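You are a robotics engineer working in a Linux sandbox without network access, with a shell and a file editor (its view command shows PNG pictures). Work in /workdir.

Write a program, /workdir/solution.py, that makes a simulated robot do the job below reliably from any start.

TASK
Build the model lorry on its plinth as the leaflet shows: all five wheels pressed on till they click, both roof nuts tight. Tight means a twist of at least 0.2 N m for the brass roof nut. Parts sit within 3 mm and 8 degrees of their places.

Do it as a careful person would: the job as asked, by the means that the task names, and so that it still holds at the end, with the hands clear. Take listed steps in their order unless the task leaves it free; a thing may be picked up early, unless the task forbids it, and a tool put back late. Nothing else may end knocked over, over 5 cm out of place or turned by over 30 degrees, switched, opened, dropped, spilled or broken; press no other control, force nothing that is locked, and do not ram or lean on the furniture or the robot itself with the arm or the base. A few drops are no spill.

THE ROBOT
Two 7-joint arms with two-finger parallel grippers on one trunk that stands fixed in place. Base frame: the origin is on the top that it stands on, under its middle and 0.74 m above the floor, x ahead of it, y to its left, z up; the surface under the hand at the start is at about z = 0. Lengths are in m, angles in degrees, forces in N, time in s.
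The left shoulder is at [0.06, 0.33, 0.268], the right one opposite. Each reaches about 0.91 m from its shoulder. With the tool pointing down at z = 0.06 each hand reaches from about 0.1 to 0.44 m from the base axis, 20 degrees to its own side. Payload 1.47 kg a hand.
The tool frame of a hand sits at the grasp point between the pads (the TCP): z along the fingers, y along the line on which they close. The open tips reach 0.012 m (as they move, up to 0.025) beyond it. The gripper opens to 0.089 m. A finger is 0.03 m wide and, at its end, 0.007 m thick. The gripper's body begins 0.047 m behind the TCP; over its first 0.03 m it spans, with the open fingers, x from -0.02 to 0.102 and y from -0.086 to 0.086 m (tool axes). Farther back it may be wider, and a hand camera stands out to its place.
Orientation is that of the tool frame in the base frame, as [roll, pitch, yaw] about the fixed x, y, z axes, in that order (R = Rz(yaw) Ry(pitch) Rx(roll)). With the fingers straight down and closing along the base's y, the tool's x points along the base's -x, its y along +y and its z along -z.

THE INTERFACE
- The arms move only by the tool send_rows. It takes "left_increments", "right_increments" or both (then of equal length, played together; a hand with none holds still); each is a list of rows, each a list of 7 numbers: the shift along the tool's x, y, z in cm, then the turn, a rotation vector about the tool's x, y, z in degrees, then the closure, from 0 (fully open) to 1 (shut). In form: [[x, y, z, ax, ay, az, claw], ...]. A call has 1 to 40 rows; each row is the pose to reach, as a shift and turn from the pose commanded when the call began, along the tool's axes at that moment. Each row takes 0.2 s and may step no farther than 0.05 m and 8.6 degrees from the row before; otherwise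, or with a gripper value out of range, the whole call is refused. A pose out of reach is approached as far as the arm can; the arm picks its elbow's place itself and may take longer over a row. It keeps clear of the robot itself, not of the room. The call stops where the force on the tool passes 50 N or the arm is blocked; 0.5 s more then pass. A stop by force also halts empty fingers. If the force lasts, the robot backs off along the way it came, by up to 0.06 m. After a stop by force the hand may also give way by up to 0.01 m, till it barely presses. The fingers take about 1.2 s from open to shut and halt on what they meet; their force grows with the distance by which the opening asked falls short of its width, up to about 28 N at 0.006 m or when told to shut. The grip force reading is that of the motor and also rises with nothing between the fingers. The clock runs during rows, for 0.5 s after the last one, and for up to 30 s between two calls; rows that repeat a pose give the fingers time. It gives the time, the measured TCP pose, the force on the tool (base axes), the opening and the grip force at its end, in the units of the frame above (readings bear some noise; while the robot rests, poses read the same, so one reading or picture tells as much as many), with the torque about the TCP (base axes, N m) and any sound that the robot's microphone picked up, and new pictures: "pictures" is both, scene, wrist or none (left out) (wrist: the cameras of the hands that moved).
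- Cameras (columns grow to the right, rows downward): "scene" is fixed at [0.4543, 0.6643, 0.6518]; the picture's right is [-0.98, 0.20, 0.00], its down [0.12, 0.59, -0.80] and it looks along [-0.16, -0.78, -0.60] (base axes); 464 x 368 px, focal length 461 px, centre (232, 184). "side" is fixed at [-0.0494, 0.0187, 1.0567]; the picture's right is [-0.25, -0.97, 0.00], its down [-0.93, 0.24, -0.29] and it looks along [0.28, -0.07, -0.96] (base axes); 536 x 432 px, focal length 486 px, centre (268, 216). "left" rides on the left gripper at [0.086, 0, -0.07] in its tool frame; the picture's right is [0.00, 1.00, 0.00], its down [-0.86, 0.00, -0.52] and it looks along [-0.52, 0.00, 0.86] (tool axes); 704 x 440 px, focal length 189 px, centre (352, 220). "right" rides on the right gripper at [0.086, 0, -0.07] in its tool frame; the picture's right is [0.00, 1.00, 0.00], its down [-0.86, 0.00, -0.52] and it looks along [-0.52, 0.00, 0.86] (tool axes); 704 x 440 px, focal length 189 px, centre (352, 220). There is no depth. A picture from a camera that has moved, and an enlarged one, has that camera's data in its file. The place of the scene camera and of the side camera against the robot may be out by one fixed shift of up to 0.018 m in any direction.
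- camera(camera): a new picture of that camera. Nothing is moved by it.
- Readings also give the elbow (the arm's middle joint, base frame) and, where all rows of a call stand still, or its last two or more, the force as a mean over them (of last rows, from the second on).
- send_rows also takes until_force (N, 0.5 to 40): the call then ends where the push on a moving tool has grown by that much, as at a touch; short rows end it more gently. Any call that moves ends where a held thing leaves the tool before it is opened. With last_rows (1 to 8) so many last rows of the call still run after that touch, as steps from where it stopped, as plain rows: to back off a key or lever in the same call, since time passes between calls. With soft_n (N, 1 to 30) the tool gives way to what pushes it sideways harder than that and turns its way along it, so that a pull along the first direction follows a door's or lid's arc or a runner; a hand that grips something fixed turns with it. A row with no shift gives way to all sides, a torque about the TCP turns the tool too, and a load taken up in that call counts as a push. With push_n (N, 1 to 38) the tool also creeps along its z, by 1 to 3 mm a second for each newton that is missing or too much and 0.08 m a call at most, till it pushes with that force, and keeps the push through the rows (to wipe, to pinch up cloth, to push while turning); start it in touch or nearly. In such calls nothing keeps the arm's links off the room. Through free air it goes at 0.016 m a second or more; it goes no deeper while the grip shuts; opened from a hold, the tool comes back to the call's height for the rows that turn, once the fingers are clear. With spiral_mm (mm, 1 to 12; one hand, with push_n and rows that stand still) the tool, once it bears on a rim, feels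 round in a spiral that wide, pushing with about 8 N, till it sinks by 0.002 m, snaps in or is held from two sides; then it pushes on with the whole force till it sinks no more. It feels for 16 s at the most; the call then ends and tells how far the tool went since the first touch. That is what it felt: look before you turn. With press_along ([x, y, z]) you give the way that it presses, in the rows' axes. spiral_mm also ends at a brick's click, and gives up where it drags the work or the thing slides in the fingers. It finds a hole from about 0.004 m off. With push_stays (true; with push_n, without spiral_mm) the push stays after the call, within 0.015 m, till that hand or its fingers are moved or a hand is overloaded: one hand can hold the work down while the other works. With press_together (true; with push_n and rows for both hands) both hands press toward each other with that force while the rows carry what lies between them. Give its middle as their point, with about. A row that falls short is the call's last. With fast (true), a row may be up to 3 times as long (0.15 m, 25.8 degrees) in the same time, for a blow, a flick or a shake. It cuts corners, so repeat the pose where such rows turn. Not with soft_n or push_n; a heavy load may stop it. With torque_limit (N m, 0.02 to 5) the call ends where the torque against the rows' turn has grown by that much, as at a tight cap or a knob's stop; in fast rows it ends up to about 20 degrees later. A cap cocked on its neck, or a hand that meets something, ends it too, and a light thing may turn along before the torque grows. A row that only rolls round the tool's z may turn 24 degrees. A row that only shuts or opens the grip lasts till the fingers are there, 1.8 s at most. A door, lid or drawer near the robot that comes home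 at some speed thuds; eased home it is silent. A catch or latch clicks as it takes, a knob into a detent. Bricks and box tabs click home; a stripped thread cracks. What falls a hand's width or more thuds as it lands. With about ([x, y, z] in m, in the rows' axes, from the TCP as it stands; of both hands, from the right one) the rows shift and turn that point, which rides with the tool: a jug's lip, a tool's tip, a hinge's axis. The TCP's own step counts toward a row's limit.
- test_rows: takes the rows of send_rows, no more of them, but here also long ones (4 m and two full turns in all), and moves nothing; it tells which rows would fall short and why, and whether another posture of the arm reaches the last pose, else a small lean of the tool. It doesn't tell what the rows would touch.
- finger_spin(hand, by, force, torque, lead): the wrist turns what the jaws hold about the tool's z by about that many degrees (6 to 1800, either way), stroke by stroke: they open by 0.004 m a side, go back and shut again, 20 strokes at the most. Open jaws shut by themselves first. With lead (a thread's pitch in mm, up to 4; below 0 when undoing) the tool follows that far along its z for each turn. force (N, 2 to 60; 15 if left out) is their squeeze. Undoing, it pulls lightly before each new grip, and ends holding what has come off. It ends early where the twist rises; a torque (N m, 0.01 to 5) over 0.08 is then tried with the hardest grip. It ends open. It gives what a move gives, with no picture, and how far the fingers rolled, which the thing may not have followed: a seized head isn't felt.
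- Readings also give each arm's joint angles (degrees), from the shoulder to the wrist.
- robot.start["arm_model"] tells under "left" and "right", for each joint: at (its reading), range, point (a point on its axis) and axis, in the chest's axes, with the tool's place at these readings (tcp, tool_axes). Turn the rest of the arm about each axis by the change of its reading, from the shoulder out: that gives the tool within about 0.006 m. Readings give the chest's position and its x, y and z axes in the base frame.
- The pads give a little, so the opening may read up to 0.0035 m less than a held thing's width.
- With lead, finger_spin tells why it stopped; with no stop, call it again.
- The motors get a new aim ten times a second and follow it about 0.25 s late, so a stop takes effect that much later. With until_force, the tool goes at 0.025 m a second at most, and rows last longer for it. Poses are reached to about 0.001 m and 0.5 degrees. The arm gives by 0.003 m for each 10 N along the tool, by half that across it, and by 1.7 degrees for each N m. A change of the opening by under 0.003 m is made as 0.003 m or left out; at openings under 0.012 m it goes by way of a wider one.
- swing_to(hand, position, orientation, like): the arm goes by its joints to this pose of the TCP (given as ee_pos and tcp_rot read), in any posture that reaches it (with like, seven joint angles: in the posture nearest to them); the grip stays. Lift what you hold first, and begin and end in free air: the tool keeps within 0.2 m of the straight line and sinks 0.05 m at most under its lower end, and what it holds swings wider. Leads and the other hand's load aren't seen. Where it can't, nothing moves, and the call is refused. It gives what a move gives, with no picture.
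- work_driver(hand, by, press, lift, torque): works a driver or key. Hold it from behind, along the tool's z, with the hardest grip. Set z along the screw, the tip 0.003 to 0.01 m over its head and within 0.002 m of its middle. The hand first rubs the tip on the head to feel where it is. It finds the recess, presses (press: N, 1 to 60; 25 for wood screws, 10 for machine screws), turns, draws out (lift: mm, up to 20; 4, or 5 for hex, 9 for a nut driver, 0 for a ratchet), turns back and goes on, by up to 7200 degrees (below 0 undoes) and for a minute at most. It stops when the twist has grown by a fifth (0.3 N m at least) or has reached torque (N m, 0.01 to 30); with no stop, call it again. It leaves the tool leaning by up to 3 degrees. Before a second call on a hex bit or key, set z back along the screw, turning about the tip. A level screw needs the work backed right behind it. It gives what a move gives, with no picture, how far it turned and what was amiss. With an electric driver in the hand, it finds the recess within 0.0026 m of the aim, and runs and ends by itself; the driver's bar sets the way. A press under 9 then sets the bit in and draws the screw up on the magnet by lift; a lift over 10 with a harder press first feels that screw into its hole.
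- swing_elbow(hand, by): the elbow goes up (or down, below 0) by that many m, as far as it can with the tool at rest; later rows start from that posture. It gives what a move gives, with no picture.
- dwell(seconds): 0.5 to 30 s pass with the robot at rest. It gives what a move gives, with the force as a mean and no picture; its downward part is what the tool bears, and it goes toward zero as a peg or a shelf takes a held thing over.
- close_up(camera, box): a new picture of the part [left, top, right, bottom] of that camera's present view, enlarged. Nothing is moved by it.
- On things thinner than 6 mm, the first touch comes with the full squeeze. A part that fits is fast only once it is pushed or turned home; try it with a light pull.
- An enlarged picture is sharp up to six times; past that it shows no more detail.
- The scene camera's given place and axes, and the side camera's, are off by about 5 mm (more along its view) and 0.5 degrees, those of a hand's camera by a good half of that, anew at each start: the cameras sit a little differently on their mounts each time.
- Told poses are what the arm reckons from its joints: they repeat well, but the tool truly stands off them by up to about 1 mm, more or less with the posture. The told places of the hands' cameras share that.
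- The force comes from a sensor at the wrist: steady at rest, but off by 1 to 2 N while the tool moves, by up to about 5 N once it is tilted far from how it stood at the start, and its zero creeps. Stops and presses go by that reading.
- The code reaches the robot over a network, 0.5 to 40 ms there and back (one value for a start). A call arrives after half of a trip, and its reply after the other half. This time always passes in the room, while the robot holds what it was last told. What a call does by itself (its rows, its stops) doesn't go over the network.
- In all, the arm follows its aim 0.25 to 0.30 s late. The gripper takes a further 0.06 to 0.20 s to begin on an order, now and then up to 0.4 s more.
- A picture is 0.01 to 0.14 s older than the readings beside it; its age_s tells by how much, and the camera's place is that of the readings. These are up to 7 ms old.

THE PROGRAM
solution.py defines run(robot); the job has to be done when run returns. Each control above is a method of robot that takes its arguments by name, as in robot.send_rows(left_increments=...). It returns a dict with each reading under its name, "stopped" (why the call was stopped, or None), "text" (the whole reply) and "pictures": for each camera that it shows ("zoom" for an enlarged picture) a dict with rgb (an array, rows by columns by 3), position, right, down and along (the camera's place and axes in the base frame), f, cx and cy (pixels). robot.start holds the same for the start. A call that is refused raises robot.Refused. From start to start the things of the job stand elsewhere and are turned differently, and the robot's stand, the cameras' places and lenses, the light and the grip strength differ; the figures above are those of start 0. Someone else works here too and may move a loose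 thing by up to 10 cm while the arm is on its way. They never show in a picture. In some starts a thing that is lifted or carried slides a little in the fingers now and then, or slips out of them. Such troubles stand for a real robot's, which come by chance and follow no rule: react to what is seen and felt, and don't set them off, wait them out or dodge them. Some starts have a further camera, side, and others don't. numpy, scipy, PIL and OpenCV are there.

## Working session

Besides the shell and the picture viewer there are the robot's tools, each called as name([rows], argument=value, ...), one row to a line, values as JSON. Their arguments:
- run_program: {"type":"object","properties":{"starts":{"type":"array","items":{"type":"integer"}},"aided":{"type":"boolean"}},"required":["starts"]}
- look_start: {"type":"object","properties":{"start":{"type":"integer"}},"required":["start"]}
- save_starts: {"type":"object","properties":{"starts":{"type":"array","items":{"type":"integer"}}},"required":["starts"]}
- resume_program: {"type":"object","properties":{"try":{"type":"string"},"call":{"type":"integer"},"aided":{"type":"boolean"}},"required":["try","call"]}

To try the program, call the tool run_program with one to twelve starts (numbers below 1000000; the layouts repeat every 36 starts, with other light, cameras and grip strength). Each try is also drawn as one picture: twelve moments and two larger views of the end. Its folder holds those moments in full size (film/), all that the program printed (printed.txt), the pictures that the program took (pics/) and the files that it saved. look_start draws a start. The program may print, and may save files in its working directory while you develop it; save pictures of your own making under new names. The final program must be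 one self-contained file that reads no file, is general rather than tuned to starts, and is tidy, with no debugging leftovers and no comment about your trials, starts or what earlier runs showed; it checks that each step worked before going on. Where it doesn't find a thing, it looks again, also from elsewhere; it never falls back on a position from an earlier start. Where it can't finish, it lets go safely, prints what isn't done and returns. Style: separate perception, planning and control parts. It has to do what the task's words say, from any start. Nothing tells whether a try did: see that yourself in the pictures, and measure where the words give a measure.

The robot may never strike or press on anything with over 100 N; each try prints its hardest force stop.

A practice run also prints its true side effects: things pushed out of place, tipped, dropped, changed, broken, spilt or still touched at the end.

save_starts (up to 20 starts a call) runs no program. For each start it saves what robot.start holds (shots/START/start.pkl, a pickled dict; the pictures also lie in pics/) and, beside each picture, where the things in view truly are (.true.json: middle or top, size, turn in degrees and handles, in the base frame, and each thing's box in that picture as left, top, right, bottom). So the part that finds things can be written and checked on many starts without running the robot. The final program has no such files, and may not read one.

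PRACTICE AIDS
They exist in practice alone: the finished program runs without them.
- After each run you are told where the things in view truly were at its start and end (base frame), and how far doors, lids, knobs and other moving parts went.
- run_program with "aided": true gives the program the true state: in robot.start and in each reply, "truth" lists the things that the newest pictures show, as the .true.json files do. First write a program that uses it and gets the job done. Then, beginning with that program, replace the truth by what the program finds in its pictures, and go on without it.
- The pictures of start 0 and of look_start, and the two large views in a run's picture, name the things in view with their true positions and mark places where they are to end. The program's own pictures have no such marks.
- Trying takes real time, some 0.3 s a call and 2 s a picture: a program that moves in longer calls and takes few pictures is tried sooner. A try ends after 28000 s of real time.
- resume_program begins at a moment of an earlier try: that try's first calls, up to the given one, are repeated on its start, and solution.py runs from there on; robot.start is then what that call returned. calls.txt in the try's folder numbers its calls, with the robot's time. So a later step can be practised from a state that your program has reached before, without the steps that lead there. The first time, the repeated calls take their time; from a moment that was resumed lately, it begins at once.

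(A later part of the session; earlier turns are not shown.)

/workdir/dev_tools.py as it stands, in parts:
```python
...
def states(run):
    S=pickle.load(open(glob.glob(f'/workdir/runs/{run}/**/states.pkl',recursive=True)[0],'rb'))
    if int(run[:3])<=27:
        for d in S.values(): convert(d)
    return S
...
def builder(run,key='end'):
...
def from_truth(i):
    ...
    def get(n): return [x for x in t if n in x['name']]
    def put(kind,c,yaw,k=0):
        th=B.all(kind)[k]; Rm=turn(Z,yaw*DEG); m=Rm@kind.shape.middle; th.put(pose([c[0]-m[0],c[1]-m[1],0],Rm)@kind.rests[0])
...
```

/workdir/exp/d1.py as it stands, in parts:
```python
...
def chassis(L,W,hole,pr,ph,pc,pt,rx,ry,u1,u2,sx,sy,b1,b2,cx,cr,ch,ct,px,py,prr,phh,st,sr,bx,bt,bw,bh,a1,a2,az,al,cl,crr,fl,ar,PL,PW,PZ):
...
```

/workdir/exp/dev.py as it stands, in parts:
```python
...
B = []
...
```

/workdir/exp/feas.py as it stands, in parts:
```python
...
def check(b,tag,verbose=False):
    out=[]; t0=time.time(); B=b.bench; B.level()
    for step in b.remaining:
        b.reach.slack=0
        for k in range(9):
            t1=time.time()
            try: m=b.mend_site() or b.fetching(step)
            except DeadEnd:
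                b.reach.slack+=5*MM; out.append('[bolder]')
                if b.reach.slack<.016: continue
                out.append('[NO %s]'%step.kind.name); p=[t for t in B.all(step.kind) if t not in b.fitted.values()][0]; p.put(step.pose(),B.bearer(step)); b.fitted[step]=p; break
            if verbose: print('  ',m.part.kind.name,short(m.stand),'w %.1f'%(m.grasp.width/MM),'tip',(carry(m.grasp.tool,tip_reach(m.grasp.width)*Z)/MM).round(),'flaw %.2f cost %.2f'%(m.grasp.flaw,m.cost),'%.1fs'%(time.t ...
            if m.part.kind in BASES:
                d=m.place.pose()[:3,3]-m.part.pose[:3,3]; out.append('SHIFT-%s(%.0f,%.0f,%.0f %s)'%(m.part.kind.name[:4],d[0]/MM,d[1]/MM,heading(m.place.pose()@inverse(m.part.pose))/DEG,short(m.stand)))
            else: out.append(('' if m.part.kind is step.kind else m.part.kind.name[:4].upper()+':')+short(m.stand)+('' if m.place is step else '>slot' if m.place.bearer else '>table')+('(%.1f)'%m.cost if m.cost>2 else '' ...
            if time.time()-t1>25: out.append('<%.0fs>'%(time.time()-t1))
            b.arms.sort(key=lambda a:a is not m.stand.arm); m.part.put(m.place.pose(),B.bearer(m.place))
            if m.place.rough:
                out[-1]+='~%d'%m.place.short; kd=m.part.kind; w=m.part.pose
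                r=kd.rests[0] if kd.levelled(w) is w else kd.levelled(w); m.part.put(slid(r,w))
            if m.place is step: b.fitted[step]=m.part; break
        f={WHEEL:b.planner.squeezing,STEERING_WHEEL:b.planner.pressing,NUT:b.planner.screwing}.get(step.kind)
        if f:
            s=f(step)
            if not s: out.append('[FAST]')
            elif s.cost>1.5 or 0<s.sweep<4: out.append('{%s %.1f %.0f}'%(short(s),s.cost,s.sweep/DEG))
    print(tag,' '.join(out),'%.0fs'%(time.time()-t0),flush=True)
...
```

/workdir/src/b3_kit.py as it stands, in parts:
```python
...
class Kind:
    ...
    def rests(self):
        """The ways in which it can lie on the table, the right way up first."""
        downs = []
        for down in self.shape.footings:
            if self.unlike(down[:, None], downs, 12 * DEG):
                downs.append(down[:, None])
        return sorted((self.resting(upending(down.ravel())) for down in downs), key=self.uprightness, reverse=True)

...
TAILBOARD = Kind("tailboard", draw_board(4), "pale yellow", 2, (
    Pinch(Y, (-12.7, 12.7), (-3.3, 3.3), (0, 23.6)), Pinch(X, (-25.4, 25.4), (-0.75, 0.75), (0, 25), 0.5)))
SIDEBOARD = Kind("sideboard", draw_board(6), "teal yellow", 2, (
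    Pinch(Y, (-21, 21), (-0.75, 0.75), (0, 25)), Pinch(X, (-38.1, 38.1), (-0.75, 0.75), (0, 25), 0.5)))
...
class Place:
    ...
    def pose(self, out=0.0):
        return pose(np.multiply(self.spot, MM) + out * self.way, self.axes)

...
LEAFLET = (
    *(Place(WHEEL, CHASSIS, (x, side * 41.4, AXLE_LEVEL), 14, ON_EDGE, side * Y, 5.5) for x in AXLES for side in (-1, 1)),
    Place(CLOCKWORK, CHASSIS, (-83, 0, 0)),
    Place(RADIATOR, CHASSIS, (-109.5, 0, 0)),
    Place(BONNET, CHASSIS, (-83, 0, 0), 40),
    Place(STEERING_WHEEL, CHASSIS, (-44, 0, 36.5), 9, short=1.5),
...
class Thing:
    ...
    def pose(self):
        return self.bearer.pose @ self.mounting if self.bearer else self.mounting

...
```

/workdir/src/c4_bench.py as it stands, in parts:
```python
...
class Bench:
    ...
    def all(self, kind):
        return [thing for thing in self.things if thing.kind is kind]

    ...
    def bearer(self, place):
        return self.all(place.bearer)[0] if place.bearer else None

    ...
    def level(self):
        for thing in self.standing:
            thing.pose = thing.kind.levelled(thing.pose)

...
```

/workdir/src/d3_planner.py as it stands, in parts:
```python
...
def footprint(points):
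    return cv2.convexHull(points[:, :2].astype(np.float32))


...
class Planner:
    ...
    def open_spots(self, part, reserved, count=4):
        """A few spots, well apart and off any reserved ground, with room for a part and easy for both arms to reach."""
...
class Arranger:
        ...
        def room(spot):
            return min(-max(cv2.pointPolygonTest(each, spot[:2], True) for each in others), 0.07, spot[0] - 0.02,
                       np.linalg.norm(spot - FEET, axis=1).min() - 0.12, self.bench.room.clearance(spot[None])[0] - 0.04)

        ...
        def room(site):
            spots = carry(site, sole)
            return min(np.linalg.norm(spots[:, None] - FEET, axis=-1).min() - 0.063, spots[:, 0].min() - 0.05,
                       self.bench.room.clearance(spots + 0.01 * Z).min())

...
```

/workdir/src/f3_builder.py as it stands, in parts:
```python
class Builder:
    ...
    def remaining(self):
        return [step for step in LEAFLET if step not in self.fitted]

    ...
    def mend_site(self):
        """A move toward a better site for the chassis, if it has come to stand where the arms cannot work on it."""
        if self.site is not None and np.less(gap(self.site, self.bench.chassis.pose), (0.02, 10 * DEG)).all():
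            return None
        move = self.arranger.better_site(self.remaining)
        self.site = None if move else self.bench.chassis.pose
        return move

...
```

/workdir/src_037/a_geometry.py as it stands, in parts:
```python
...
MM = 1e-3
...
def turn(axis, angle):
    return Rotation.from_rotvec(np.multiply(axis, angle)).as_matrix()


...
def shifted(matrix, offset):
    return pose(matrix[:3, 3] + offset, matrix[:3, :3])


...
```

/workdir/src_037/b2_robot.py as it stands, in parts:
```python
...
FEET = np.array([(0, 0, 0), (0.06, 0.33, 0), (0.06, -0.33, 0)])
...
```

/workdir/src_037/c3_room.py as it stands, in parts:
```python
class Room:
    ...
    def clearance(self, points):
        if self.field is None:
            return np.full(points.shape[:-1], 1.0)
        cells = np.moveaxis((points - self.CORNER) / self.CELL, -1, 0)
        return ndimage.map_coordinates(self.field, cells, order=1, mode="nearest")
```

View /workdir/v/m1.png

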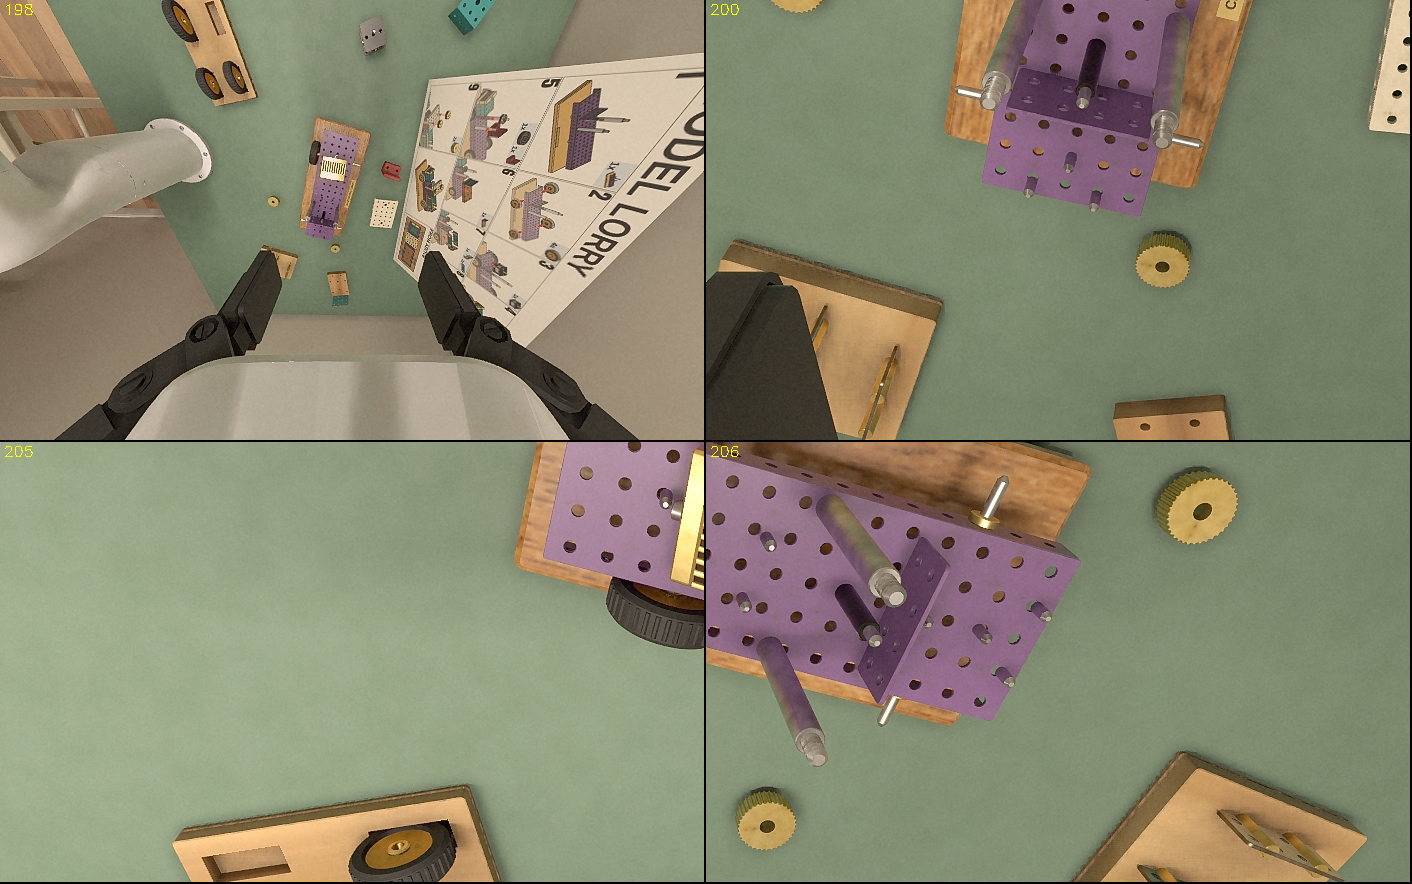

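```bash
cd /workdir; for f in runs/03[0467]_start*/log.txt; do python - "$f" <<'E'
import sys,re
L=open(sys.argv[1]).read().splitlines(); name=sys.argv[1].split('/')[1]; step='';n=0
for i,l in enumerate(L):
    if ' STEP ' in l: step=' '.join(l.split()[2:4])
    if 'left the tool' in l and '!' in l:
        prev=[x for x in L[max(0,i-3):i]][-1]
        nxt=[x for x in L[i:i+60] if ' plan ' in x][:1]
        print(name,step,'|',l[:22],'|',prev[:40],'|',nxt[0][:70] if nxt else '')
print('   ',name,L[-1])
E
done; sed -n 1,58p src/b1_shapes.py
```

```text
030_start0 2 wheel | 491    ! swing_to stop | 490     measure wheel rack support 0.80  | 
    030_start0 491 END real 1208 fitted 2
    030_start12 1141 END real 2430 fitted 13
030_start17 6 bonnet | 301    ! send_rows sto | 300   put right lean 0 [ 47  -1   0 121  | 305   plan bonnet [203. -70.  16.] to chassis w 40.0 tip [ 0.  0. 11.]
    030_start17 733 END real 1833 fitted 16
    030_start21 1529 END real 2966 fitted 3
    034_start11 735 END real 1772 fitted 3
    034_start13 964 END real 3018 fitted 12
034_start20 6 bonnet | 284    ! send_rows sto | 283   put left lean 0 [ 74  17   0  98   | 290   plan bonnet [527. 130.  16.] to chassis w 40.0 tip [ 0.  0. 11.]
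    034_start20 735 END real 2774 fitted 16
034_start22 2 wheel | 183    ! swing_to stop | 181   put right lean 0 [ 71 -15   0 136  | 188   plan wheel [236. 317.  26.] to chassis w 43.3 tip [ 0. -8.  8.] 
    034_start22 232 END real 621 fitted 3
034_start5 13 roof | 807    ! send_rows sto | 806     grip 76.0 (76.2) 27.1 | 811   plan roof [ 499. -414.    5.] to chassis w 76.2 tip [ 0. -8.  4.
034_start5 14 nut | 857    ! swing_to stop | 855   put right lean 0 [ -15  -28    0   | 860   plan nut [ 355. -692.    6.] to chassis w 24.2 tip [0. 0. 5.] to
034_start5 14 nut | 872    ! swing_to stop | 870   put right lean 0 [ -15  -28    0   | 875   plan nut [ 393. -798.    6.] to chassis w 24.2 tip [0. 0. 5.] to
    034_start5 948 END real 2956 fitted 15
    034_start6 259 END real 894 fitted 6
    036_start10 716 END real 2377 cpu 196 fitted 16
036_start11 4 clockwork | 384    ! swing_to stop | 382   put right lean 0 [ 50   1   0 119  | 390   plan clockwork unit [384. 249.  18.] to chassis w 33.8 tip [0. 0
036_start11 15 nut | 796    ! send_rows sto | 795   plan nut [424.  96.   6.] to chass | 801   plan nut [424.  96.   6.] to chassis w 24.2 tip [0. 0. 5.] total
036_start11 15 nut | 802    ! send_rows sto | 801   plan nut [424.  96.   6.] to chass | 807   plan nut [424.  96.   6.] to chassis w 24.2 tip [0. 0. 5.] total
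036_start11 15 nut | 808    ! send_rows sto | 807   plan nut [424.  96.   6.] to chass | 813   plan nut [424.  96.   6.] to chassis w 24.2 tip [0. 0. 5.] total
036_start11 15 nut | 822    ! send_rows sto | 821   plan nut [424.  96.   6.] to chass | 827   plan nut [424.  96.   6.] to chassis w 24.2 tip [0. 0. 5.] total
036_start11 15 nut | 828    ! send_rows sto | 827   plan nut [424.  96.   6.] to chass | 833   plan nut [424.  96.   6.] to chassis w 24.2 tip [0. 0. 5.] total
036_start11 15 nut | 834    ! send_rows sto | 833   plan nut [424.  96.   6.] to chass | 839   plan nut [424.  96.   6.] to chassis w 24.2 tip [0. 0. 5.] total
036_start11 15 nut | 840    ! send_rows sto | 839   plan nut [424.  96.   6.] to chass | 845   plan nut [424.  96.   6.] to chassis w 24.2 tip [0. 0. 5.] total
036_start11 15 nut | 852    ! send_rows sto | 851   plan nut [424.  96.   6.] to chass | 860   plan nut [424.  96.   6.] to chassis w 24.2 tip [0. 0. 5.] total
036_start11 15 nut | 861    ! send_rows sto | 860   plan nut [424.  96.   6.] to chass | 866   plan nut [424.  96.   6.] to chassis w 24.2 tip [0. 0. 5.] total
036_start11 15 nut | 867    ! send_rows sto | 866   plan nut [424.  96.   6.] to chass | 872   plan nut [424.  96.   6.] to TABLE [213. -25.   0.] w 24.2 tip [
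036_start11 15 nut | 873    ! send_rows sto | 872   plan nut [424.  96.   6.] to TABLE | 878   plan nut [424.  96.   6.] to TABLE [213. -25.   0.] w 24.2 tip [
036_start11 15 nut | 879    ! send_rows sto | 878   plan nut [424.  96.   6.] to TABLE | 886   plan nut [424.  96.   6.] to TABLE [375. 163.   0.] w 24.2 tip [
036_start11 15 nut | 911    ! send_rows sto | 910   plan nut [424.  96.   6.] to chass | 918   plan nut [424.  96.   6.] to TABLE [375. 163.   0.] w 24.2 tip [
036_start11 15 nut | 930    ! send_rows sto | 929   plan nut [424.  96.   6.] to TABLE | 935   plan nut [424.  96.   6.] to chassis w 24.2 tip [0. 0. 5.] total
036_start11 15 nut | 936    ! send_rows sto | 935   plan nut [424.  96.   6.] to chass | 946   plan nut [424.  96.   6.] to TABLE [213. -25.   0.] w 24.2 tip [
036_start11 15 nut | 947    ! send_rows sto | 946   plan nut [424.  96.   6.] to TABLE | 
    036_start11 956 END real 3093 cpu 280 fitted 15
036_start22 14 nut | 841    ! swing_to stop | 840 SETBACK the chassis has been moved | 848   plan nut [ 559. -306.    6.] to chassis w 24.2 tip [0. 0. 5.] to
036_start22 14 nut | 862    ! swing_to stop | 860   put right lean 0 [  56  -17    0   | 873   plan nut [614. -78.   7.] to TABLE [267. 105.  12.] w 24.2 tip [
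    036_start22 1212 END real 3498 cpu 422 fitted 14
    036_start37 203   put left lean 21 [-77  24   0  86   0  91 -89] cost 0.93 ret 0.00 sweep 0
    036_start38 730 END real 2656 cpu 266 fitted 16
    036_start43 662 END real 2148 cpu 170 fitted 16
036_start45 0 wheel | 64    ! send_rows stop | 63   put right lean 0 [ 67 -20   0 140   | 68   plan bonnet [ 379. -392.   16.] to TABLE [200.   0.   0.] w 40.0 
036_start45 13 roof | 566    ! send_rows sto | 565   put right lean 0 [-17 -35   0 151  | 573   plan roof [ 403. -401.   33.] to TABLE [ 463. -100.    0.] w 56.
    036_start45 767 END real 2807 cpu 362 fitted 16
036_start5 5 radiator | 339    ! send_rows sto | 338     grip 43.9 (44.0) 26.5 | 343   plan radiator [ 426. -446.   21.] to chassis w 44.0 tip [ 0.  0.
036_start5 15 nut | 835    ! send_rows sto | 834     grip 10.0 (13.0) 27.8 | 846   plan nut [389. 411.  13.] to TABLE [319.  25.   9.] w 13.0 tip [
    036_start5 1145 END real 3106 cpu 367 fitted 15
    036_start51 227 END real 998 cpu 188 fitted 4
036_start60 1 wheel | 115    ! send_rows sto | 114   put left lean 30 [ -72   34    0   | 122   plan wheel [ 73. 151.  26.] to chassis w 13.0 tip [ 11. -10.   0
036_start60 1 wheel | 116    ! send_rows sto | 115 SETBACK the wheel slipped from the l | 122   plan wheel [ 73. 151.  26.] to chassis w 13.0 tip [ 11. -10.   0
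    036_start60 452 END real 1899 cpu 340 fitted 1
    036_start63 742 END real 2485 cpu 237 fitted 16
    036_start69 704 END real 2323 cpu 190 fitted 16
    037_start77 695 END real 1646 cpu 177 fitted 16
    037_start82 682 END real 1800 cpu 203 fitted 16
    037_start83 646 END real 1571 cpu 147 fitted 16
037_start87 4 clockwork | 240    ! send_rows sto | 239   put left lean 30 [-67  34   0  84  | 250   plan clockwork unit [ 33. 182.  20.] to TABLE [ 375. -337.    0.
037_start87 4 clockwork | 241    ! swing_to stop | 240 SETBACK the clockwork unit slipped f | 250   plan clockwork unit [ 33. 182.  20.] to TABLE [ 375. -337.    0.
037_start87 5 radiator | 763    ! swing_to stop | 761   put right lean 15 [ 69 -10   0 135 | 
    037_start87 769 END real 1620 cpu 265 fitted 5
037_start94 12 sideboard | 560    ! swing_to stop | 558 SETBACK the chassis is not where it  | 
    037_start94 646 END real 1455 cpu 225 fitted 12
    037_start96 190 END real 652 cpu 195 fitted 3


# ======================================================================================
# The kit
# ======================================================================================
# The chassis frame lies in the middle of the deck's top, x toward the tail.

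PITCH = 12.7
DECK = 56 * MM
AXLES = (-82.9, 70.1)
AXLE_LEVEL = -11
DECK_PINS = ((-109.5, -12.7), (-109.5, 12.7), (-94, 0), (-72, 0), (-11, -11), (-11, 11), (45.5, 0), (81.5, 0))
PILLARS = ((-27, -26), (-27, 26))


def grid(count):
    return (np.arange(count) - (count - 1) / 2) * PITCH


def draw_chassis():
    shape = Shape(2.0)
    shape.box((-116, 116), (-31.75, 31.75), (-17, 0))
    shape.box((-128, 128), (-55, 55), (-56, -42.6), trim=4)
    for x, y in itertools.product(grid(18), grid(5)):
        shape.ring((x, y, 0), 2.03)
    for x, y in DECK_PINS:
        shape.rod((x, y, 0), 2, (0, 10), rims=(False, False))
    shape.box((-61.35, -59.85), (-25.4, 25.4), (0, 27.7), trim=2)
    shape.rod((-44, 0, 0), 3.25, (0, 32))
    shape.rod((-44, 0, 0), 2, (32, 40), rims=(False, False))
    for x, y in PILLARS:
        shape.rod((x, y, 0), 4.45, (0, 66.3))
        shape.rod((x, y, 0), 2.9, (66.3, 76.5), rims=(False, False))
    for x, side in itertools.product(AXLES, (-1, 1)):
        shape.rod((x, 0, AXLE_LEVEL), 4.85, (side * 31.75, side * 34.7), axis=1)
        shape.rod((x, 0, AXLE_LEVEL), 2, (side * 34.7, side * 48.5), axis=1, rims=(False, False))
    return shape


def draw_wheel():
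    shape = Shape(1.0)
    shape.rod((0, 0, 0), 21.6, (-4.7, 4.7))
    shape.rod((0, 0, 0), 19.6, (-6.5, 6.5))
    for side, radius in itertools.product((-1, 1), (15.55, 4.45, 2.75)):
        shape.ring((0, 0, side * 6.5), radius)
    return shape


def draw_clockwork():
    """Its shaft and its holes are all that tells its ways of lying apart, so they are drawn twice over."""
    shape = Shape(1.0)
    shape.box((-16.9, 16.9), (-16.9, 16.9), (22.4, 24), trim=3)
    shape.box((-16.9, 16.9), (-16.9, 16.9), (0, 1.6), trim=3)
    shape.rod((0, 0, 0), 13, (3, 20), rims=(False, False))
    for x, y in itertools.product((-13.3, 13.3), repeat=2):
        shape.rod((x, y, 0), 2, (1.6, 22.4), rims=(False, False))
    for _ in range(2):
        shape.rod((0, 0, 0), 2.5, (24, 35.3))
```

```bash
cd /workdir; cat src/e1_arm.py
```

```text
# ======================================================================================
# Control
# ======================================================================================

TOUCH = 4.0


class Setback(Exception):
    """Something went wrong that another approach may mend."""


class Upset(Setback):
    """A thing is not where it was, through no fault of the approach."""


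class Barred(Setback):
    """An arm cannot get to the stand that was planned."""


class DeadEnd(Setback):
    """No plan is to be found as things stand."""


class Arm:
    """One arm with its gripper and its camera."""

    def __init__(self, robot, side):
        self.robot = robot
        self.side = side
        self.chain = Chain(robot.start, side)
        self.whole_picture = robot.start["pictures"][side]
        self.reading = robot.start
        self.aim = self.tool
        self.claw = 0.0
        self.mount = CAMERA
        self.calibrated = False
        self.clicks = 0
        self.stand = None
        self.grasp = None
        self.palm = Thing(Kind("hand", Shape(), "dark"))
        self.palm.put(self.tool)

    @property
    def tool(self):
        axes = Rotation.from_euler("xyz", self.reading[self.side + "_tcp_rot"], degrees=True).as_matrix()
        return pose(self.reading[self.side + "_ee_pos"], axes)

    @property
    def posture(self):
        return np.array(self.reading[self.side + "_joint angles"]) * DEG * self.chain.senses

    @property
    def opening(self):
        return self.reading[self.side + "_grip_width"]

    @property
    def force(self):
        return np.array(self.reading[self.side + "_wrist_force"])

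    @property
    def held(self):
        return self.palm.load[0] if self.palm.load else None

    @property
    def wrist(self):
        """The way that the wrist has to stay turned: with a load, as it was when that was taken up."""
        return Chain.wrist(self.stand.above) if self.held else 0

    def _note(self, reply, aim):
        """Keep a reply, and the pose from which the robot will count the next rows. Tells why it stopped, if it did."""
        self.reading = reply
        self.palm.put(self.tool)
        self.clicks += "snap" in str(reply.get("heard"))
        self.aim = self.tool if reply["stopped"] or gap(aim, self.tool)[0] > 12 * MM else aim
        part = self.held
        if part and ("left the tool" in str(reply["stopped"]) or self.opening < self.grasp.width - 6 * MM):
            part.lose()
            raise Upset(f"the {part.kind.name} slipped from the {self.side} hand")
        return reply["stopped"]

    def _rows(self, twists):
        rows = [[*map(float, twist[:3] * 100), *map(float, twist[3:] / DEG), self.claw] for twist in twists]
        return {self.side + "_increments": rows}

    def _send(self, twists, aim, **options):
        return self._note(self.robot.send_rows(**self._rows(twists), **options), aim)

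    def _twists(self, targets, stride):
        twists = [np.zeros(6)]
        for target in targets:
            leg = to_twist(inverse(self.aim) @ target) - twists[-1]
            count = np.ceil(max(np.linalg.norm(leg[:3]) / stride, np.linalg.norm(leg[3:]) / (8 * DEG), 1))
            twists += list(twists[-1] + np.linspace(0, 1, min(int(count), 40 // len(targets)) + 1)[1:, None] * leg)
        return twists[1:]

    def reaches(self, *targets):
        return "short by" not in self.robot.test_rows(**self._rows(self._twists(targets, 30 * MM)))["text"]

    def move(self, *targets, stride=30 * MM, **options):
        """Go in straight lines through some poses."""
        return self._send(self._twists(targets, stride), targets[-1], **options)

    def roll(self, angle, stride=23 * DEG, **options):
        """Turn about the fingers' axis."""
        twists = np.linspace(0, angle, int(abs(angle) / stride) + 2)[1:, None] * np.eye(6)[5]
        return self._send(twists, self.aim @ from_twist(twists[-1]), **options)

    def stay(self, rows):
        return self._send(np.zeros((rows, 6)), self.aim)

    def swing(self, posture):
        target = self.chain.forward(posture[None])[0][0]
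        angles = Rotation.from_matrix(target[:3, :3]).as_euler("xyz", degrees=True)
        reply = self.robot.swing_to(hand=self.side, position=target[:3, 3].tolist(), orientation=angles.tolist(),
                                    like=(posture * self.chain.senses / DEG).tolist())
        return self._note(reply, target)

    def grip(self, opening):
        self.claw = float(np.clip(1 - opening / FULL_OPENING, 0, 1))
        self.stay(2)

    def closes_on(self, width):
        """Shut the fingers. Tells whether they met something that wide."""
        self.grip(0)
        trace("grip", self, width)
        return max(width - 4 * MM, 0.2 * MM) < self.opening < width + 2 * MM

    def _view(self, picture):
        return View(picture["rgb"], self.tool @ self.mount, picture["f"], (picture["cx"] - 0.5, picture["cy"] - 0.5),
                    (draw_hand(round(self.opening, 4)), self.tool))

    def look(self):
        return self._view(self.robot.camera(camera=self.side)["pictures"][self.side])

    def look_at(self, points):
        """An enlarged picture that takes in the points."""
        whole = self.whole_picture
        size = np.array(whole["rgb"].shape[1::-1])
        local = carry(inverse(self.tool @ self.mount), points)
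        pixels = (whole["cx"], whole["cy"]) + whole["f"] * local[:, :2] / np.maximum(local[:, 2:], 0.01)
        low, high = np.clip([pixels.min(0), pixels.max(0)], 0, size)
        half = size / 2 * np.clip(((high - low) / size).max(), 1 / 6, 1)
        middle = np.clip((low + high) / 2, half, size - half)
        box = np.rint(np.r_[middle - half, middle + half]).astype(int).tolist()
        return self._view(self.robot.close_up(camera=self.side, box=box)["pictures"]["zoom"])

    def calibrate(self):
        """Learn how the camera sits, from a close look at the empty fingers."""
        self.grip(50 * MM)
        tip = tip_reach(self.opening)
        view = self.look_at(carry(self.tool, cuboid((0, 0, tip - 0.018), (0.02, 0.039, 0.022))))
        fit = find_mount(view, self.tool, self.opening)
        trace("mount", fit)
        if fit.support > 0.7:
            self.mount, self.calibrated = fit.pose, True


class Pilot:
    """Gets the arms about, one at a time; the one at work is first in the list."""

    def __init__(self, arms, reach):
        self.arms = arms
        self.reach = reach

    @staticmethod
    def go(arm, *targets, **options):
        """A move in straight lines that has to arrive."""
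        stopped = arm.move(*targets, **options)
        if gap(arm.tool, targets[-1])[0] > 3 * MM:
            raise Setback(f"the {arm.side} hand did not arrive: {stopped}")

    @staticmethod
    def rise(arm):
        """Leave the work straight upward, then by the way that the hand came."""
        level, retreat = TRAVEL_LEVEL, np.zeros(3)
        if arm.stand:
            level, retreat = arm.stand.hover[2, 3], (arm.stand.gate - arm.stand.tool)[:3, 3] * [1, 1, 0]
        gate = raised(shifted(arm.aim, retreat), TRAVEL_LEVEL)
        for _ in range(3):
            if arm.tool[2, 3] < TRAVEL_LEVEL - 0.01:
                arm.move(raised(arm.aim, level), gate)

    def fly(self, arm, goal):
        """Swing an arm to a posture. Where the robot refuses a leg, a route that begins otherwise is sought."""
        refused = []
        for _ in range(5):
            routes = (route for route in Router(self.reach, arm, goal).routes()
                      if not any(np.allclose(leg, route[0], atol=2 * DEG) for leg in refused))
            try:
                for leg in next(routes):
                    self._swing(arm, leg)
                return
            except arm.robot.Refused:
                refused.append(leg)
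            except StopIteration:
                break
        raise Barred(f"no way for the {arm.side} arm")

    def _swing(self, arm, posture):
        """One leg of a route. A load that has to tilt on the way is carried in shorter ones."""
        try:
            stopped = arm.swing(posture)
        except arm.robot.Refused:
            if not arm.held or np.abs(posture - arm.posture).max() < 20 * DEG:
                raise
            self._swing(arm, (arm.posture + posture) / 2)
            return self._swing(arm, posture)
        if stopped:
            raise Setback(f"the {arm.side} arm was stopped: {stopped}")

    def park(self, arm):
        self.rise(arm)
        parked = arm.chain.parked(arm.posture, bool(arm.held))
        if np.abs(arm.posture - parked)[:6].max() > 15 * DEG:
            self.fly(arm, parked)

    def travel(self, stand):
        """Bring an arm to the gate of a stand, with the other one out of the way."""
        arm = stand.arm
        self.arms.sort(key=lambda each: each is not arm)
        self.park(self.arms[1])
        self.rise(arm)
        arm.stand = stand
        if np.abs(arm.posture - stand.above).max() > 2 * DEG:
            self.fly(arm, stand.above)
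        if stand.tool[2, 3] < TRAVEL_LEVEL and not arm.reaches(stand.hover, stand.tool):
            raise Barred(f"the {arm.side} hand cannot get down there")
```

```bash
cd /workdir; cat src/c3_room.py; sed -n 1,56p src/b2_robot.py; cat > exp/flat.py <<'E'
"""flat.py step n runs..: plans for the last part of a step lying in a random rest on a random spot near the lorry"""
from lab import *
import dev_tools as D
from exp.feas import check
n,count=int(sys.argv[1]),int(sys.argv[2]); step=LEAFLET[n]
rng=np.random.default_rng(int(os.environ.get('SEED',0)))
for run in sys.argv[3:]:
    S=D.states(run); keys={len(d['fitted']):k for k,d in sorted(((k,d) for k,d in S.items() if k!='end'),reverse=True,key=lambda x:x[0])}
    if n not in keys: continue
    for i in range(count):
        b=D.builder(run,keys[n]); B=b.bench; B.level()
        parts=[p for p in B.all(step.kind) if p not in b.fitted.values()]; part=parts[0]
        for p in parts[1:]: p.put(None)
        rest=step.kind.rests[rng.integers(len(step.kind.rests))]
        while True:
            spot=np.r_[B.chassis.pose[:2,3]+rng.normal(0,.16,2),0]
            part.put(pose(spot,turn(Z,rng.uniform(0,6.28)))@rest)
            if (B.room.clearance(part.corners*[1,1,0]+.01*Z)>.003).all() and spot[0]>.03 and np.linalg.norm(spot-FEET,axis=1).min()>.1 and all(cv2.intersectConvexConvex(footprint(part.corners),footprint(t.corners))[0]<=0 for t in B.standing if t is not part): break
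        part.last_seen=part.pose
        for s in b.remaining[1:]: b.fitted[s]=None
        b.site=B.chassis.pose
        check(b,'%s %s rest %s at %s'%(run[9:],step.kind.name,rest[2,:3].round(1),(spot[:2]/MM).round()))
E
python - <<'E'
import re
s=open('/workdir/exp/feas.py').read()
s=s.replace("            if verbose:","            if isinstance(m,Drag): out.append('DRAG'); m.part.put(shifted(m.part.pose,m.way)); continue\n            if verbose:",1)
open('/workdir/exp/feas.py','w').write(s)
E
export OMP_NUM_THREADS=1; (timeout 400 python -m exp.flat 12 3 037_start77 037_start82 037_start83 036_start38 > /tmp/a.txt 2>&1 &) ; timeout 400 python -m exp.flat 12 3 036_start43 036_start45 036_start63 036_start69 > /tmp/b.txt 2>&1; sleep 20; cat /tmp/a.txt /tmp/b.txt
```

```text
class Room:
    """What stands round the kit, as a map of heights that every glimpse of bare table cuts down.

    The plain cells are those that not even a thin lead crosses.
    """

    CELL = 0.0125
    CORNER = np.array([-0.45, -1.25, 0.0])
    CELLS = (120, 184, 72)
    TALLEST = 0.28

    def __init__(self):
        self.spots = self.CORNER + np.moveaxis(np.indices(self.CELLS[:2] + (1,)), 0, -1)[:, :, 0] * self.CELL
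        self.heights = np.full(self.CELLS[:2], self.TALLEST)
        self.plain = np.zeros(self.CELLS[:2], bool)
        self.field = None

    def carve(self, view, free):
        """Lower the map under every ray that ends on one of the free pixels."""
        def ends_on(mask, level):
            points = self.spots + level * Z
            seen = cv2.remap(mask.astype(np.uint8), view.project(points).astype(np.float32), None, cv2.INTER_NEAREST)
            return (seen > 0) & (unit(points - view.camera[:3, 3])[..., 2] < -0.4)

        self.plain |= ends_on(ndimage.binary_erosion(free, iterations=4), 0)
        for level in np.arange(0, self.TALLEST, self.CELL):
            self.heights[ends_on(free, level) & (self.heights > level)] = level

    def clear(self, points, margin):
        """Take off the map a thing that is known better, given points all over it."""
        outline = cv2.convexHull(np.rint((points - self.CORNER)[:, 1::-1] / self.CELL).astype(np.int32))
        footprint = cv2.fillConvexPoly(np.zeros(self.CELLS[:2], np.uint8), outline, 1)
        near = ndimage.distance_transform_edt(footprint == 0) * self.CELL <= margin
        self.heights[near], self.plain[near] = 0, True

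    def was_bare(self, point):
        """Whether the table under a point has been seen with nothing on it but the kit."""
        cell = np.clip(np.rint((point - self.CORNER)[:2] / self.CELL), 0, np.subtract(self.CELLS[:2], 1))
        return self.heights[tuple(cell.astype(int))] == 0

    def top(self):
        """The table top's cells, and those behind it where the robot stands; beyond them are the walls."""
        labels, _ = ndimage.label(ndimage.binary_opening(self.heights == 0, np.ones((3, 3))))
        sizes = np.bincount(labels.ravel())
        cells = np.argwhere((labels > 0) & (sizes[labels] > 60))
        cells = np.vstack([cells, cells * [0, 1]])[:, ::-1].astype(np.int32)
        return cv2.fillConvexPoly(np.zeros(self.CELLS[:2], np.uint8), cv2.convexHull(cells), 1) > 0

    def settle(self):
        """Work out how far each place is from the room.

        Where the robot stands there is nothing but the robot. Rays pass under the corners of things that lean back,
        so each thing is taken to keep its height out to its sides.
        """
        robot = np.linalg.norm(self.spots[:, :, None] - FEET, axis=-1).min(-1) < 0.1
        heights = np.minimum(self.heights, ndimage.grey_dilation(ndimage.grey_opening(self.heights, 2), 3))
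        heights = np.where(robot | (self.spots[..., 0] < 0.03) | ~self.top(), 0, heights)
        for _ in range(9):
            heights = ndimage.grey_dilation(heights, (1, 3)) * (heights > 0)
        solid = np.arange(self.CELLS[2]) * self.CELL < np.where(self.top(), heights, np.inf)[..., None] - 1e-6
        self.field = (ndimage.distance_transform_edt(~solid) - 1) * self.CELL

    def open_spots(self, radius):
        """Spots before the robot with the table top seen for so far round them, and room for a hand above."""
        inside = ndimage.distance_transform_edt(self.plain & self.top()) * self.CELL
        roomy = (inside > radius) & (self.clearance(self.spots + 0.1 * Z) > 0.11) & (self.spots[..., 0] > 0.1 + radius)
        return self.spots[roomy]

    def crest(self, point, within):
        """The nearest spot, if any is so near to a point, that is mapped as tall only because it was not seen."""
        spots = self.spots[(self.heights == self.TALLEST) & (self.clearance(self.spots + 0.1 * Z) < 0) & self.top()]
        distances = np.linalg.norm((spots - point)[:, :2], axis=1)
        return spots[distances.argmin()] if distances.min(initial=np.inf) < within else None

    def clearance(self, points):
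        if self.field is None:
            return np.full(points.shape[:-1], 1.0)
        cells = np.moveaxis((points - self.CORNER) / self.CELL, -1, 0)
        return ndimage.map_coordinates(self.field, cells, order=1, mode="nearest")


# ======================================================================================
# The robot's build
# ======================================================================================

FULL_OPENING = 88.7 * MM
PAD = 15 * MM
PAD_LENGTH = 38 * MM
FEET = np.array([(0, 0, 0), (0.06, 0.33, 0), (0.06, -0.33, 0)])
CAMERA = pose((0.086, 0, -0.07), turn(Y, -31.15 * DEG) @ turn(Z, 90 * DEG))

# The corners that come lowest where the hand leans: those of the camera and of the back of the gripper.
HAND_CORNERS = MM * np.array([(108, 0, -62), (108, 0, -100), (-55, 0, -78)])

# Balls (x, y, z, radius) that cover the hand, in its own frame, and the pole between the arms.
HAND_BALLS = MM * np.array([
    (0, 0, 0, 30), (0, -38, -25, 22), (0, 38, -25, 22), (0, -58, -65, 22), (0, 58, -65, 22), (4, -22, -80, 38),
    (4, 22, -80, 38), (-35, 0, -100, 28), (0, 0, -125, 50), (0, 0, -180, 45), (0, 0, -240, 48), (88, 0, -80, 27)])
POLE_BALLS = MM * np.array([(0, 0, 0, 55), (0, 0, 55, 35), (-55, 0, 100, 45), (5, 0, 100, 45)]
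                           + [(-0.235 * rise, 0, 100 + rise, 35) for rise in range(50, 900, 50)])


def tip_reach(opening):
    """How far the fingertips stand beyond the TCP: they swing on links."""
    return np.sqrt(0.055**2 - (opening / 2 - 0.0089) ** 2) - 0.030


@lru_cache(maxsize=None)
def draw_hand(opening, with_camera=False):
    half, tip = opening / 2 / MM, tip_reach(opening) / MM
    shape = Shape()
    for side in (-1, 1):
        shape.solid((-15, 15), (side * half, side * (half + 7)), (tip - 38, tip))
        shape.solid((-8, 8), (side * half, side * (half + 14)), (tip - 40, tip - 8))
        shape.solid((-13.5, 13.5), (side * half, side * (half + 19)), (tip - 52, tip - 38))
        shape.solid((-9, 9), (0, side * (54 + 0.72 * half)), (-90, tip - 62))
        shape.solid((-9, 9), (side * half, side * (half + 40)), (tip - 66, tip - 46))
    shape.solid((-22, 30), (-52, 52), (-150, -47))
    shape.solid((-55, 38), (-38, 38), (-200, -78))
    if with_camera:
        shape.solid((68, 108), (-17, 17), (-100, -62))
    return shape


def draw_finger_edges(opening):
    """The edges of the fingers that the hand's own camera sees sharply."""
    half, tip = opening / 2 / MM, tip_reach(opening) / MM
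    shape = Shape(0.5)
    for side in (-1, 1):
        shape.line((-10, side * half, tip - 1), (10, side * half, tip - 1))
        shape.line((-14.5, side * half, tip - 5), (-14.5, side * half, tip - 28))
        shape.line((16.15, side * (half + 6.83), tip - 2.5), (16.15, side * (half + 6.83), tip - 11))
        shape.line((16.15, side * (half + 3), tip - 2.45), (16.15, side * (half + 6), tip - 2.45))
        shape.line((7.95, side * (half + 13.92), tip - 12), (7.95, side * (half + 13.92), tip - 22))
    return shape
Traceback (most recent call last):
  File "/workdir/exp/flat.py", line 22, in <module>
    check(b,'%s %s rest %s at %s'%(run[9:],step.kind.name,rest[2,:3].round(1),(spot[:2]/MM).round()))
    ~~~~~^^^^^^^^^^^^^^^^^^^^^^^^^^^^^^^^^^^^^^^^^^^^^^^^^^^^^^^^^^^^^^^^^^^^^^^^^^^^^^^^^^^^^^^^^^^^
  File "/workdir/exp/feas.py", line 10, in check
    try: m=b.mend_site() or b.fetching(step)
                            ~~~~~~~~~~^^^^^^
  File "/workdir/solution.py", line 3130, in _fetching
    if not PLAN['armed'] and PLAN['must'] and any(p.last_seen is not None for p in self.bench.all(step.kind) if p not in self.fitted.values()):
                             ~~~~^^^^^^^^
KeyError: 'must'
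Traceback (most recent call last):
  File "/workdir/exp/flat.py", line 22, in <module>
    check(b,'%s %s rest %s at %s'%(run[9:],step.kind.name,rest[2,:3].round(1),(spot[:2]/MM).round()))
    ~~~~~^^^^^^^^^^^^^^^^^^^^^^^^^^^^^^^^^^^^^^^^^^^^^^^^^^^^^^^^^^^^^^^^^^^^^^^^^^^^^^^^^^^^^^^^^^^^
  File "/workdir/exp/feas.py", line 10, in check
    try: m=b.mend_site() or b.fetching(step)
                            ~~~~~~~~~~^^^^^^
  File "/workdir/solution.py", line 3130, in _fetching
    if not PLAN['armed'] and PLAN['must'] and any(p.last_seen is not None for p in self.bench.all(step.kind) if p not in self.fitted.values()):
                             ~~~~^^^^^^^^
KeyError: 'must'
```

```bash
cd /workdir; ./mk.sh exp/j0.py; cat exp/j0.py mk.sh; export OMP_NUM_THREADS=1; (timeout 400 python -m exp.flat 12 3 037_start77 037_start82 037_start83 036_start38 > /tmp/a.txt 2>&1 &) ; timeout 400 python -m exp.flat 12 3 036_start43 036_start45 036_start63 036_start69 > /tmp/b.txt 2>&1; sleep 20; cat /tmp/a.txt /tmp/b.txt
```

```text
#!/bin/bash
# build: src/*.py in order; with an argument, that experiment file is appended (it may redefine run)
cd /workdir; (cat src/*.py; [ -n "$1" ] && cat exp/dev.py $@) > solution.py; python -c "import solution"
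77 sideboard rest [0. 1. 0.] at [ 150. -476.] r60>slot(4.3) r 1s
77 sideboard rest [0. 1. 0.] at [ 236. -463.] rf>table(2.6) r60>slot(3.6) r 1s
77 sideboard rest [0. 1. 0.] at [ 419. -209.] r>table r60>slot(3.6) r 1s
82 sideboard rest [0. 1. 0.] at [211. -94.] r>table(2.1) l30>slot(4.1) l 2s
82 sideboard rest [0. 1. 0.] at [197. -55.] l30>slot(4.0) l 1s
82 sideboard rest [0. 1. 0.] at [445.  13.] [bolder] DRAG DRAG l15>table(2.8) l30>slot(3.9) l 23s
43 sideboard rest [0. 1. 0.] at [ 163. -488.] r30>slot(4.3) r 1s
43 sideboard rest [0. 1. 0.] at [ 248. -475.] rf>table(2.9) r60>slot(4.1) r 1s
43 sideboard rest [0. 1. 0.] at [ 431. -221.] r>table r60>slot(4.1) r 1s
45 sideboard rest [0. 1. 0.] at [ 191. -485.] r15^>table(3.6) r60>slot(4.1) r 2s
45 sideboard rest [0. 1. 0.] at [ 177. -446.] rf>table(3.1) r60>slot(4.1) r 2s
45 sideboard rest [0. 1. 0.] at [ 146. -413.] r60^>slot(4.3) r 1s
63 sideboard rest [0. 1. 0.] at [ 120. -483.] r30^>table(3.6) r45>slot(3.9) r 2s
63 sideboard rest [0. 1. 0.] at [ 437. -735.] r>table r60f^>slot(3.9) r 1s
63 sideboard rest [0. 1. 0.] at [ 486. -645.] [bolder] DRAG r>table r60f^>slot(3.9) r 10s
69 sideboard rest [0. 1. 0.] at [ 187. -426.] r15f^>table(4.0) r60f>slot(4.7) r 2s
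69 sideboard rest [0. 1. 0.] at [ 172. -305.] [bolder] r60^>slot(5.4) r 4s
69 sideboard rest [0. 1. 0.] at [ 333. -410.] r>table r60f>slot(4.7) r 1s
```

```bash
cd /workdir; cat > exp/flat2.py <<'E'
"""flat2.py step layouts..: plans for the last part of a step lying in each rest on an open spot, per layout"""
from lab import *
import dev_tools as D
from exp.feas import check
n=int(sys.argv[1]); step=LEAFLET[n]
for lay in map(int,sys.argv[2:]):
  for rest in step.kind.rests[(step.kind not in (SIDEBOARD,TAILBOARD)):]:
    rng=np.random.default_rng(lay)
    b=D.from_truth(lay); B=b.bench; B.level()
    for _ in range(4):
        if m:=b.mend_site(): m.part.put(m.place.pose(),B.bearer(m.place))
    for s in LEAFLET[:n]:
        p=[t for t in B.all(s.kind) if t not in b.fitted.values()][0]; p.put(s.pose(),B.bearer(s)); b.fitted[s]=p
    parts=[p for p in B.all(step.kind) if p not in b.fitted.values()]; part=parts[0]
    for p in parts[1:]: p.put(None)
    for p in B.things:
        if p.mounting is None and p not in parts: p.put(pose([2,2,0]))
    part.put(pose([3,3,0])); spot=b.planner.open_spots(part,())[0]
    part.put(pose(spot,turn(Z,rng.uniform(0,6.28)))@rest); part.last_seen=part.pose
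    for s in b.remaining[1:]: b.fitted[s]=None
    b.site=B.chassis.pose
    check(b,'%s %s %s'%(lay,step.kind.name,rest[2,:3].round(1)))
E
export OMP_NUM_THREADS=1; (timeout 550 python -m exp.flat2 12 $(seq 0 35) > /tmp/a.txt 2>&1 &) ; timeout 550 python -m exp.flat2 10 $(seq 0 35) > /tmp/b.txt 2>&1; sleep 20; cat /tmp/a.txt /tmp/b.txt; grep -A14 "DROP sideboard\|DROP tailboard" runs/038_start1{44,64}/log.txt | cut -c14-190
```

```text
0 sideboard [0. 1. 0.] r30>slot(4.8) l15 2s
1 sideboard [0. 1. 0.] l60>slot(4.4) l45^(2.4) 4s
2 sideboard [0. 1. 0.] r30>slot(4.8) r30(2.8) 4s
3 sideboard [0. 1. 0.] l30>slot(4.6) l 1s
4 sideboard [0. 1. 0.] l60>slot(3.8) r 1s
5 sideboard [0. 1. 0.] r30>slot(4.5) r 1s
6 sideboard [0. 1. 0.] r>table r60f^>slot(4.1) l 11s
7 sideboard [0. 1. 0.] r60>slot(4.4) r 1s
8 sideboard [0. 1. 0.] l60>slot(3.6) l^ 2s
9 sideboard [0. 1. 0.] r45>slot(4.1) r 0s
10 sideboard [0. 1. 0.] r60>slot(3.7) l 0s
-71.] [bolder] DRAG DRAG DRAG DRAG DRAG DRAG DRAG DRAG 132s
83 sideboard rest [0. 1. 0.] at [308. 183.] [bolder] DRAG DRAG DRAG DRAG DRAG DRAG DRAG DRAG 167s
0 tailboard [0. 1. 0.] r30>slot(5.2) r 1s
1 tailboard [0. 1. 0.] r30>slot(5.1) l30 2s
2 tailboard [0. 1. 0.] r60(3.7) 5s
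3 tailboard [0. 1. 0.] r30>slot(4.6) r 0s
4 tailboard [0. 1. 0.] r45>slot(4.3) r 1s
5 tailboard [0. 1. 0.] r45>slot(4.5) r 0s
6 tailboard [0. 1. 0.] r30>slot(5.0) l 1s
7 tailboard [0. 1. 0.] r45>slot(4.1) r 0s
8 tailboard [0. 1. 0.] r30>slot(5.1) l15 1s
9 tailboard [0. 1. 0.] r45>slot(4.1) r 0s
10 tailboard [0. 1. 0.] r60>slot(3.7) l 0s
11 tailboard [0. 1. 0.] r45(4.1) 3s
12 tailboard [0. 1. 0.] r60>slot(4.0) l 0s
13 tailboard [0. 1. 0.] l60>slot(4.2) l 0s
14 tailboard [0. 1. 0.] r60^>slot(3.9) r15 1s
15 tailboard [0. 1. 0.] r60>slot(3.7) l 1s
16 tailboard [0. 1. 0.] r60>slot(3.8) r15 0s
17 tailboard [0. 1. 0.] r45>slot(4.9) l15 1s
18 tailboard [0. 1. 0.] r45>slot(4.6) l15 1s
t164/log.txt:718 DROP sideboard [ 299. -446.  210.]
t164/log.txt-719    ! send_rows None thud
t164/log.txt-720 SETBACK dropped on purpose
t164/log.txt-723   identify 0.68 sideboard [ 228. -345.    3.] [0. 1. 0.] |
t164/log.txt-723   plan sideboard [ 232. -338.    3.] to board rack w 76.2 tip [0. 9. 9.] total 5.65 right lean 45 [ -84  -62   80  132 -163  -80  -84] cost 1.06 ret 0.00 sweep 
t164/log.txt-732   reconsider sideboard 0.6846199368879758 0.7137167109465102
t164/log.txt-732     measure sideboard s 0.71 m 0.000 c 0.81 [ 3.3 -1.4 -0.3 -0.2  0.1  0. ] err [ 0.6 -0.6  0. ]
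t164/log.txt-735     grip 76.0 (76.2) 26.9
t164/log.txt-736   put right lean 45 [  -8  -40  -55  153 -163  -41  -87] cost 2.63 ret 0.00 sweep 0
t164/log.txt-741     measure sideboard s 0.85 m 0.000 c 0.66 [ 1.3  0.4 -0.4 -0.1  0.1 -0.2] err [ 0.7  0.3 -0.8]
t164/log.txt-741     measure board rack s 0.70 m 0.000 c 0.47 [ 0.7 -1.9  0.2  0.2 -0.6 -0.1] 
t164/log.txt-744     measure sideboard s 0.65 m 0.000 c 0.76 [-0.3 -0.1 -0.1  0.  -0.   0.1] err [ 0.6 -0.2 -1. ]
t164/log.txt-744     measure board rack s 0.78 m 0.000 c 0.48 [ 1.4  1.1 -0.8 -0.2  0.5 -0.1] 
t164/log.txt-744     out 17.0 aside 2.4 turn 0.7 F [ 0.1  0.1 -0.4] 
t164/log.txt-746     out 0.4 aside 0.2 turn 0.3 F [ 0.4 -0.1  1. ] touch
```

```bash
cd /workdir; pkill -f exp.flat; OMP_NUM_THREADS=1 timeout 300 python -m exp.show 038_start161 688 697 713 722 -n
```

```text
(no output)
```

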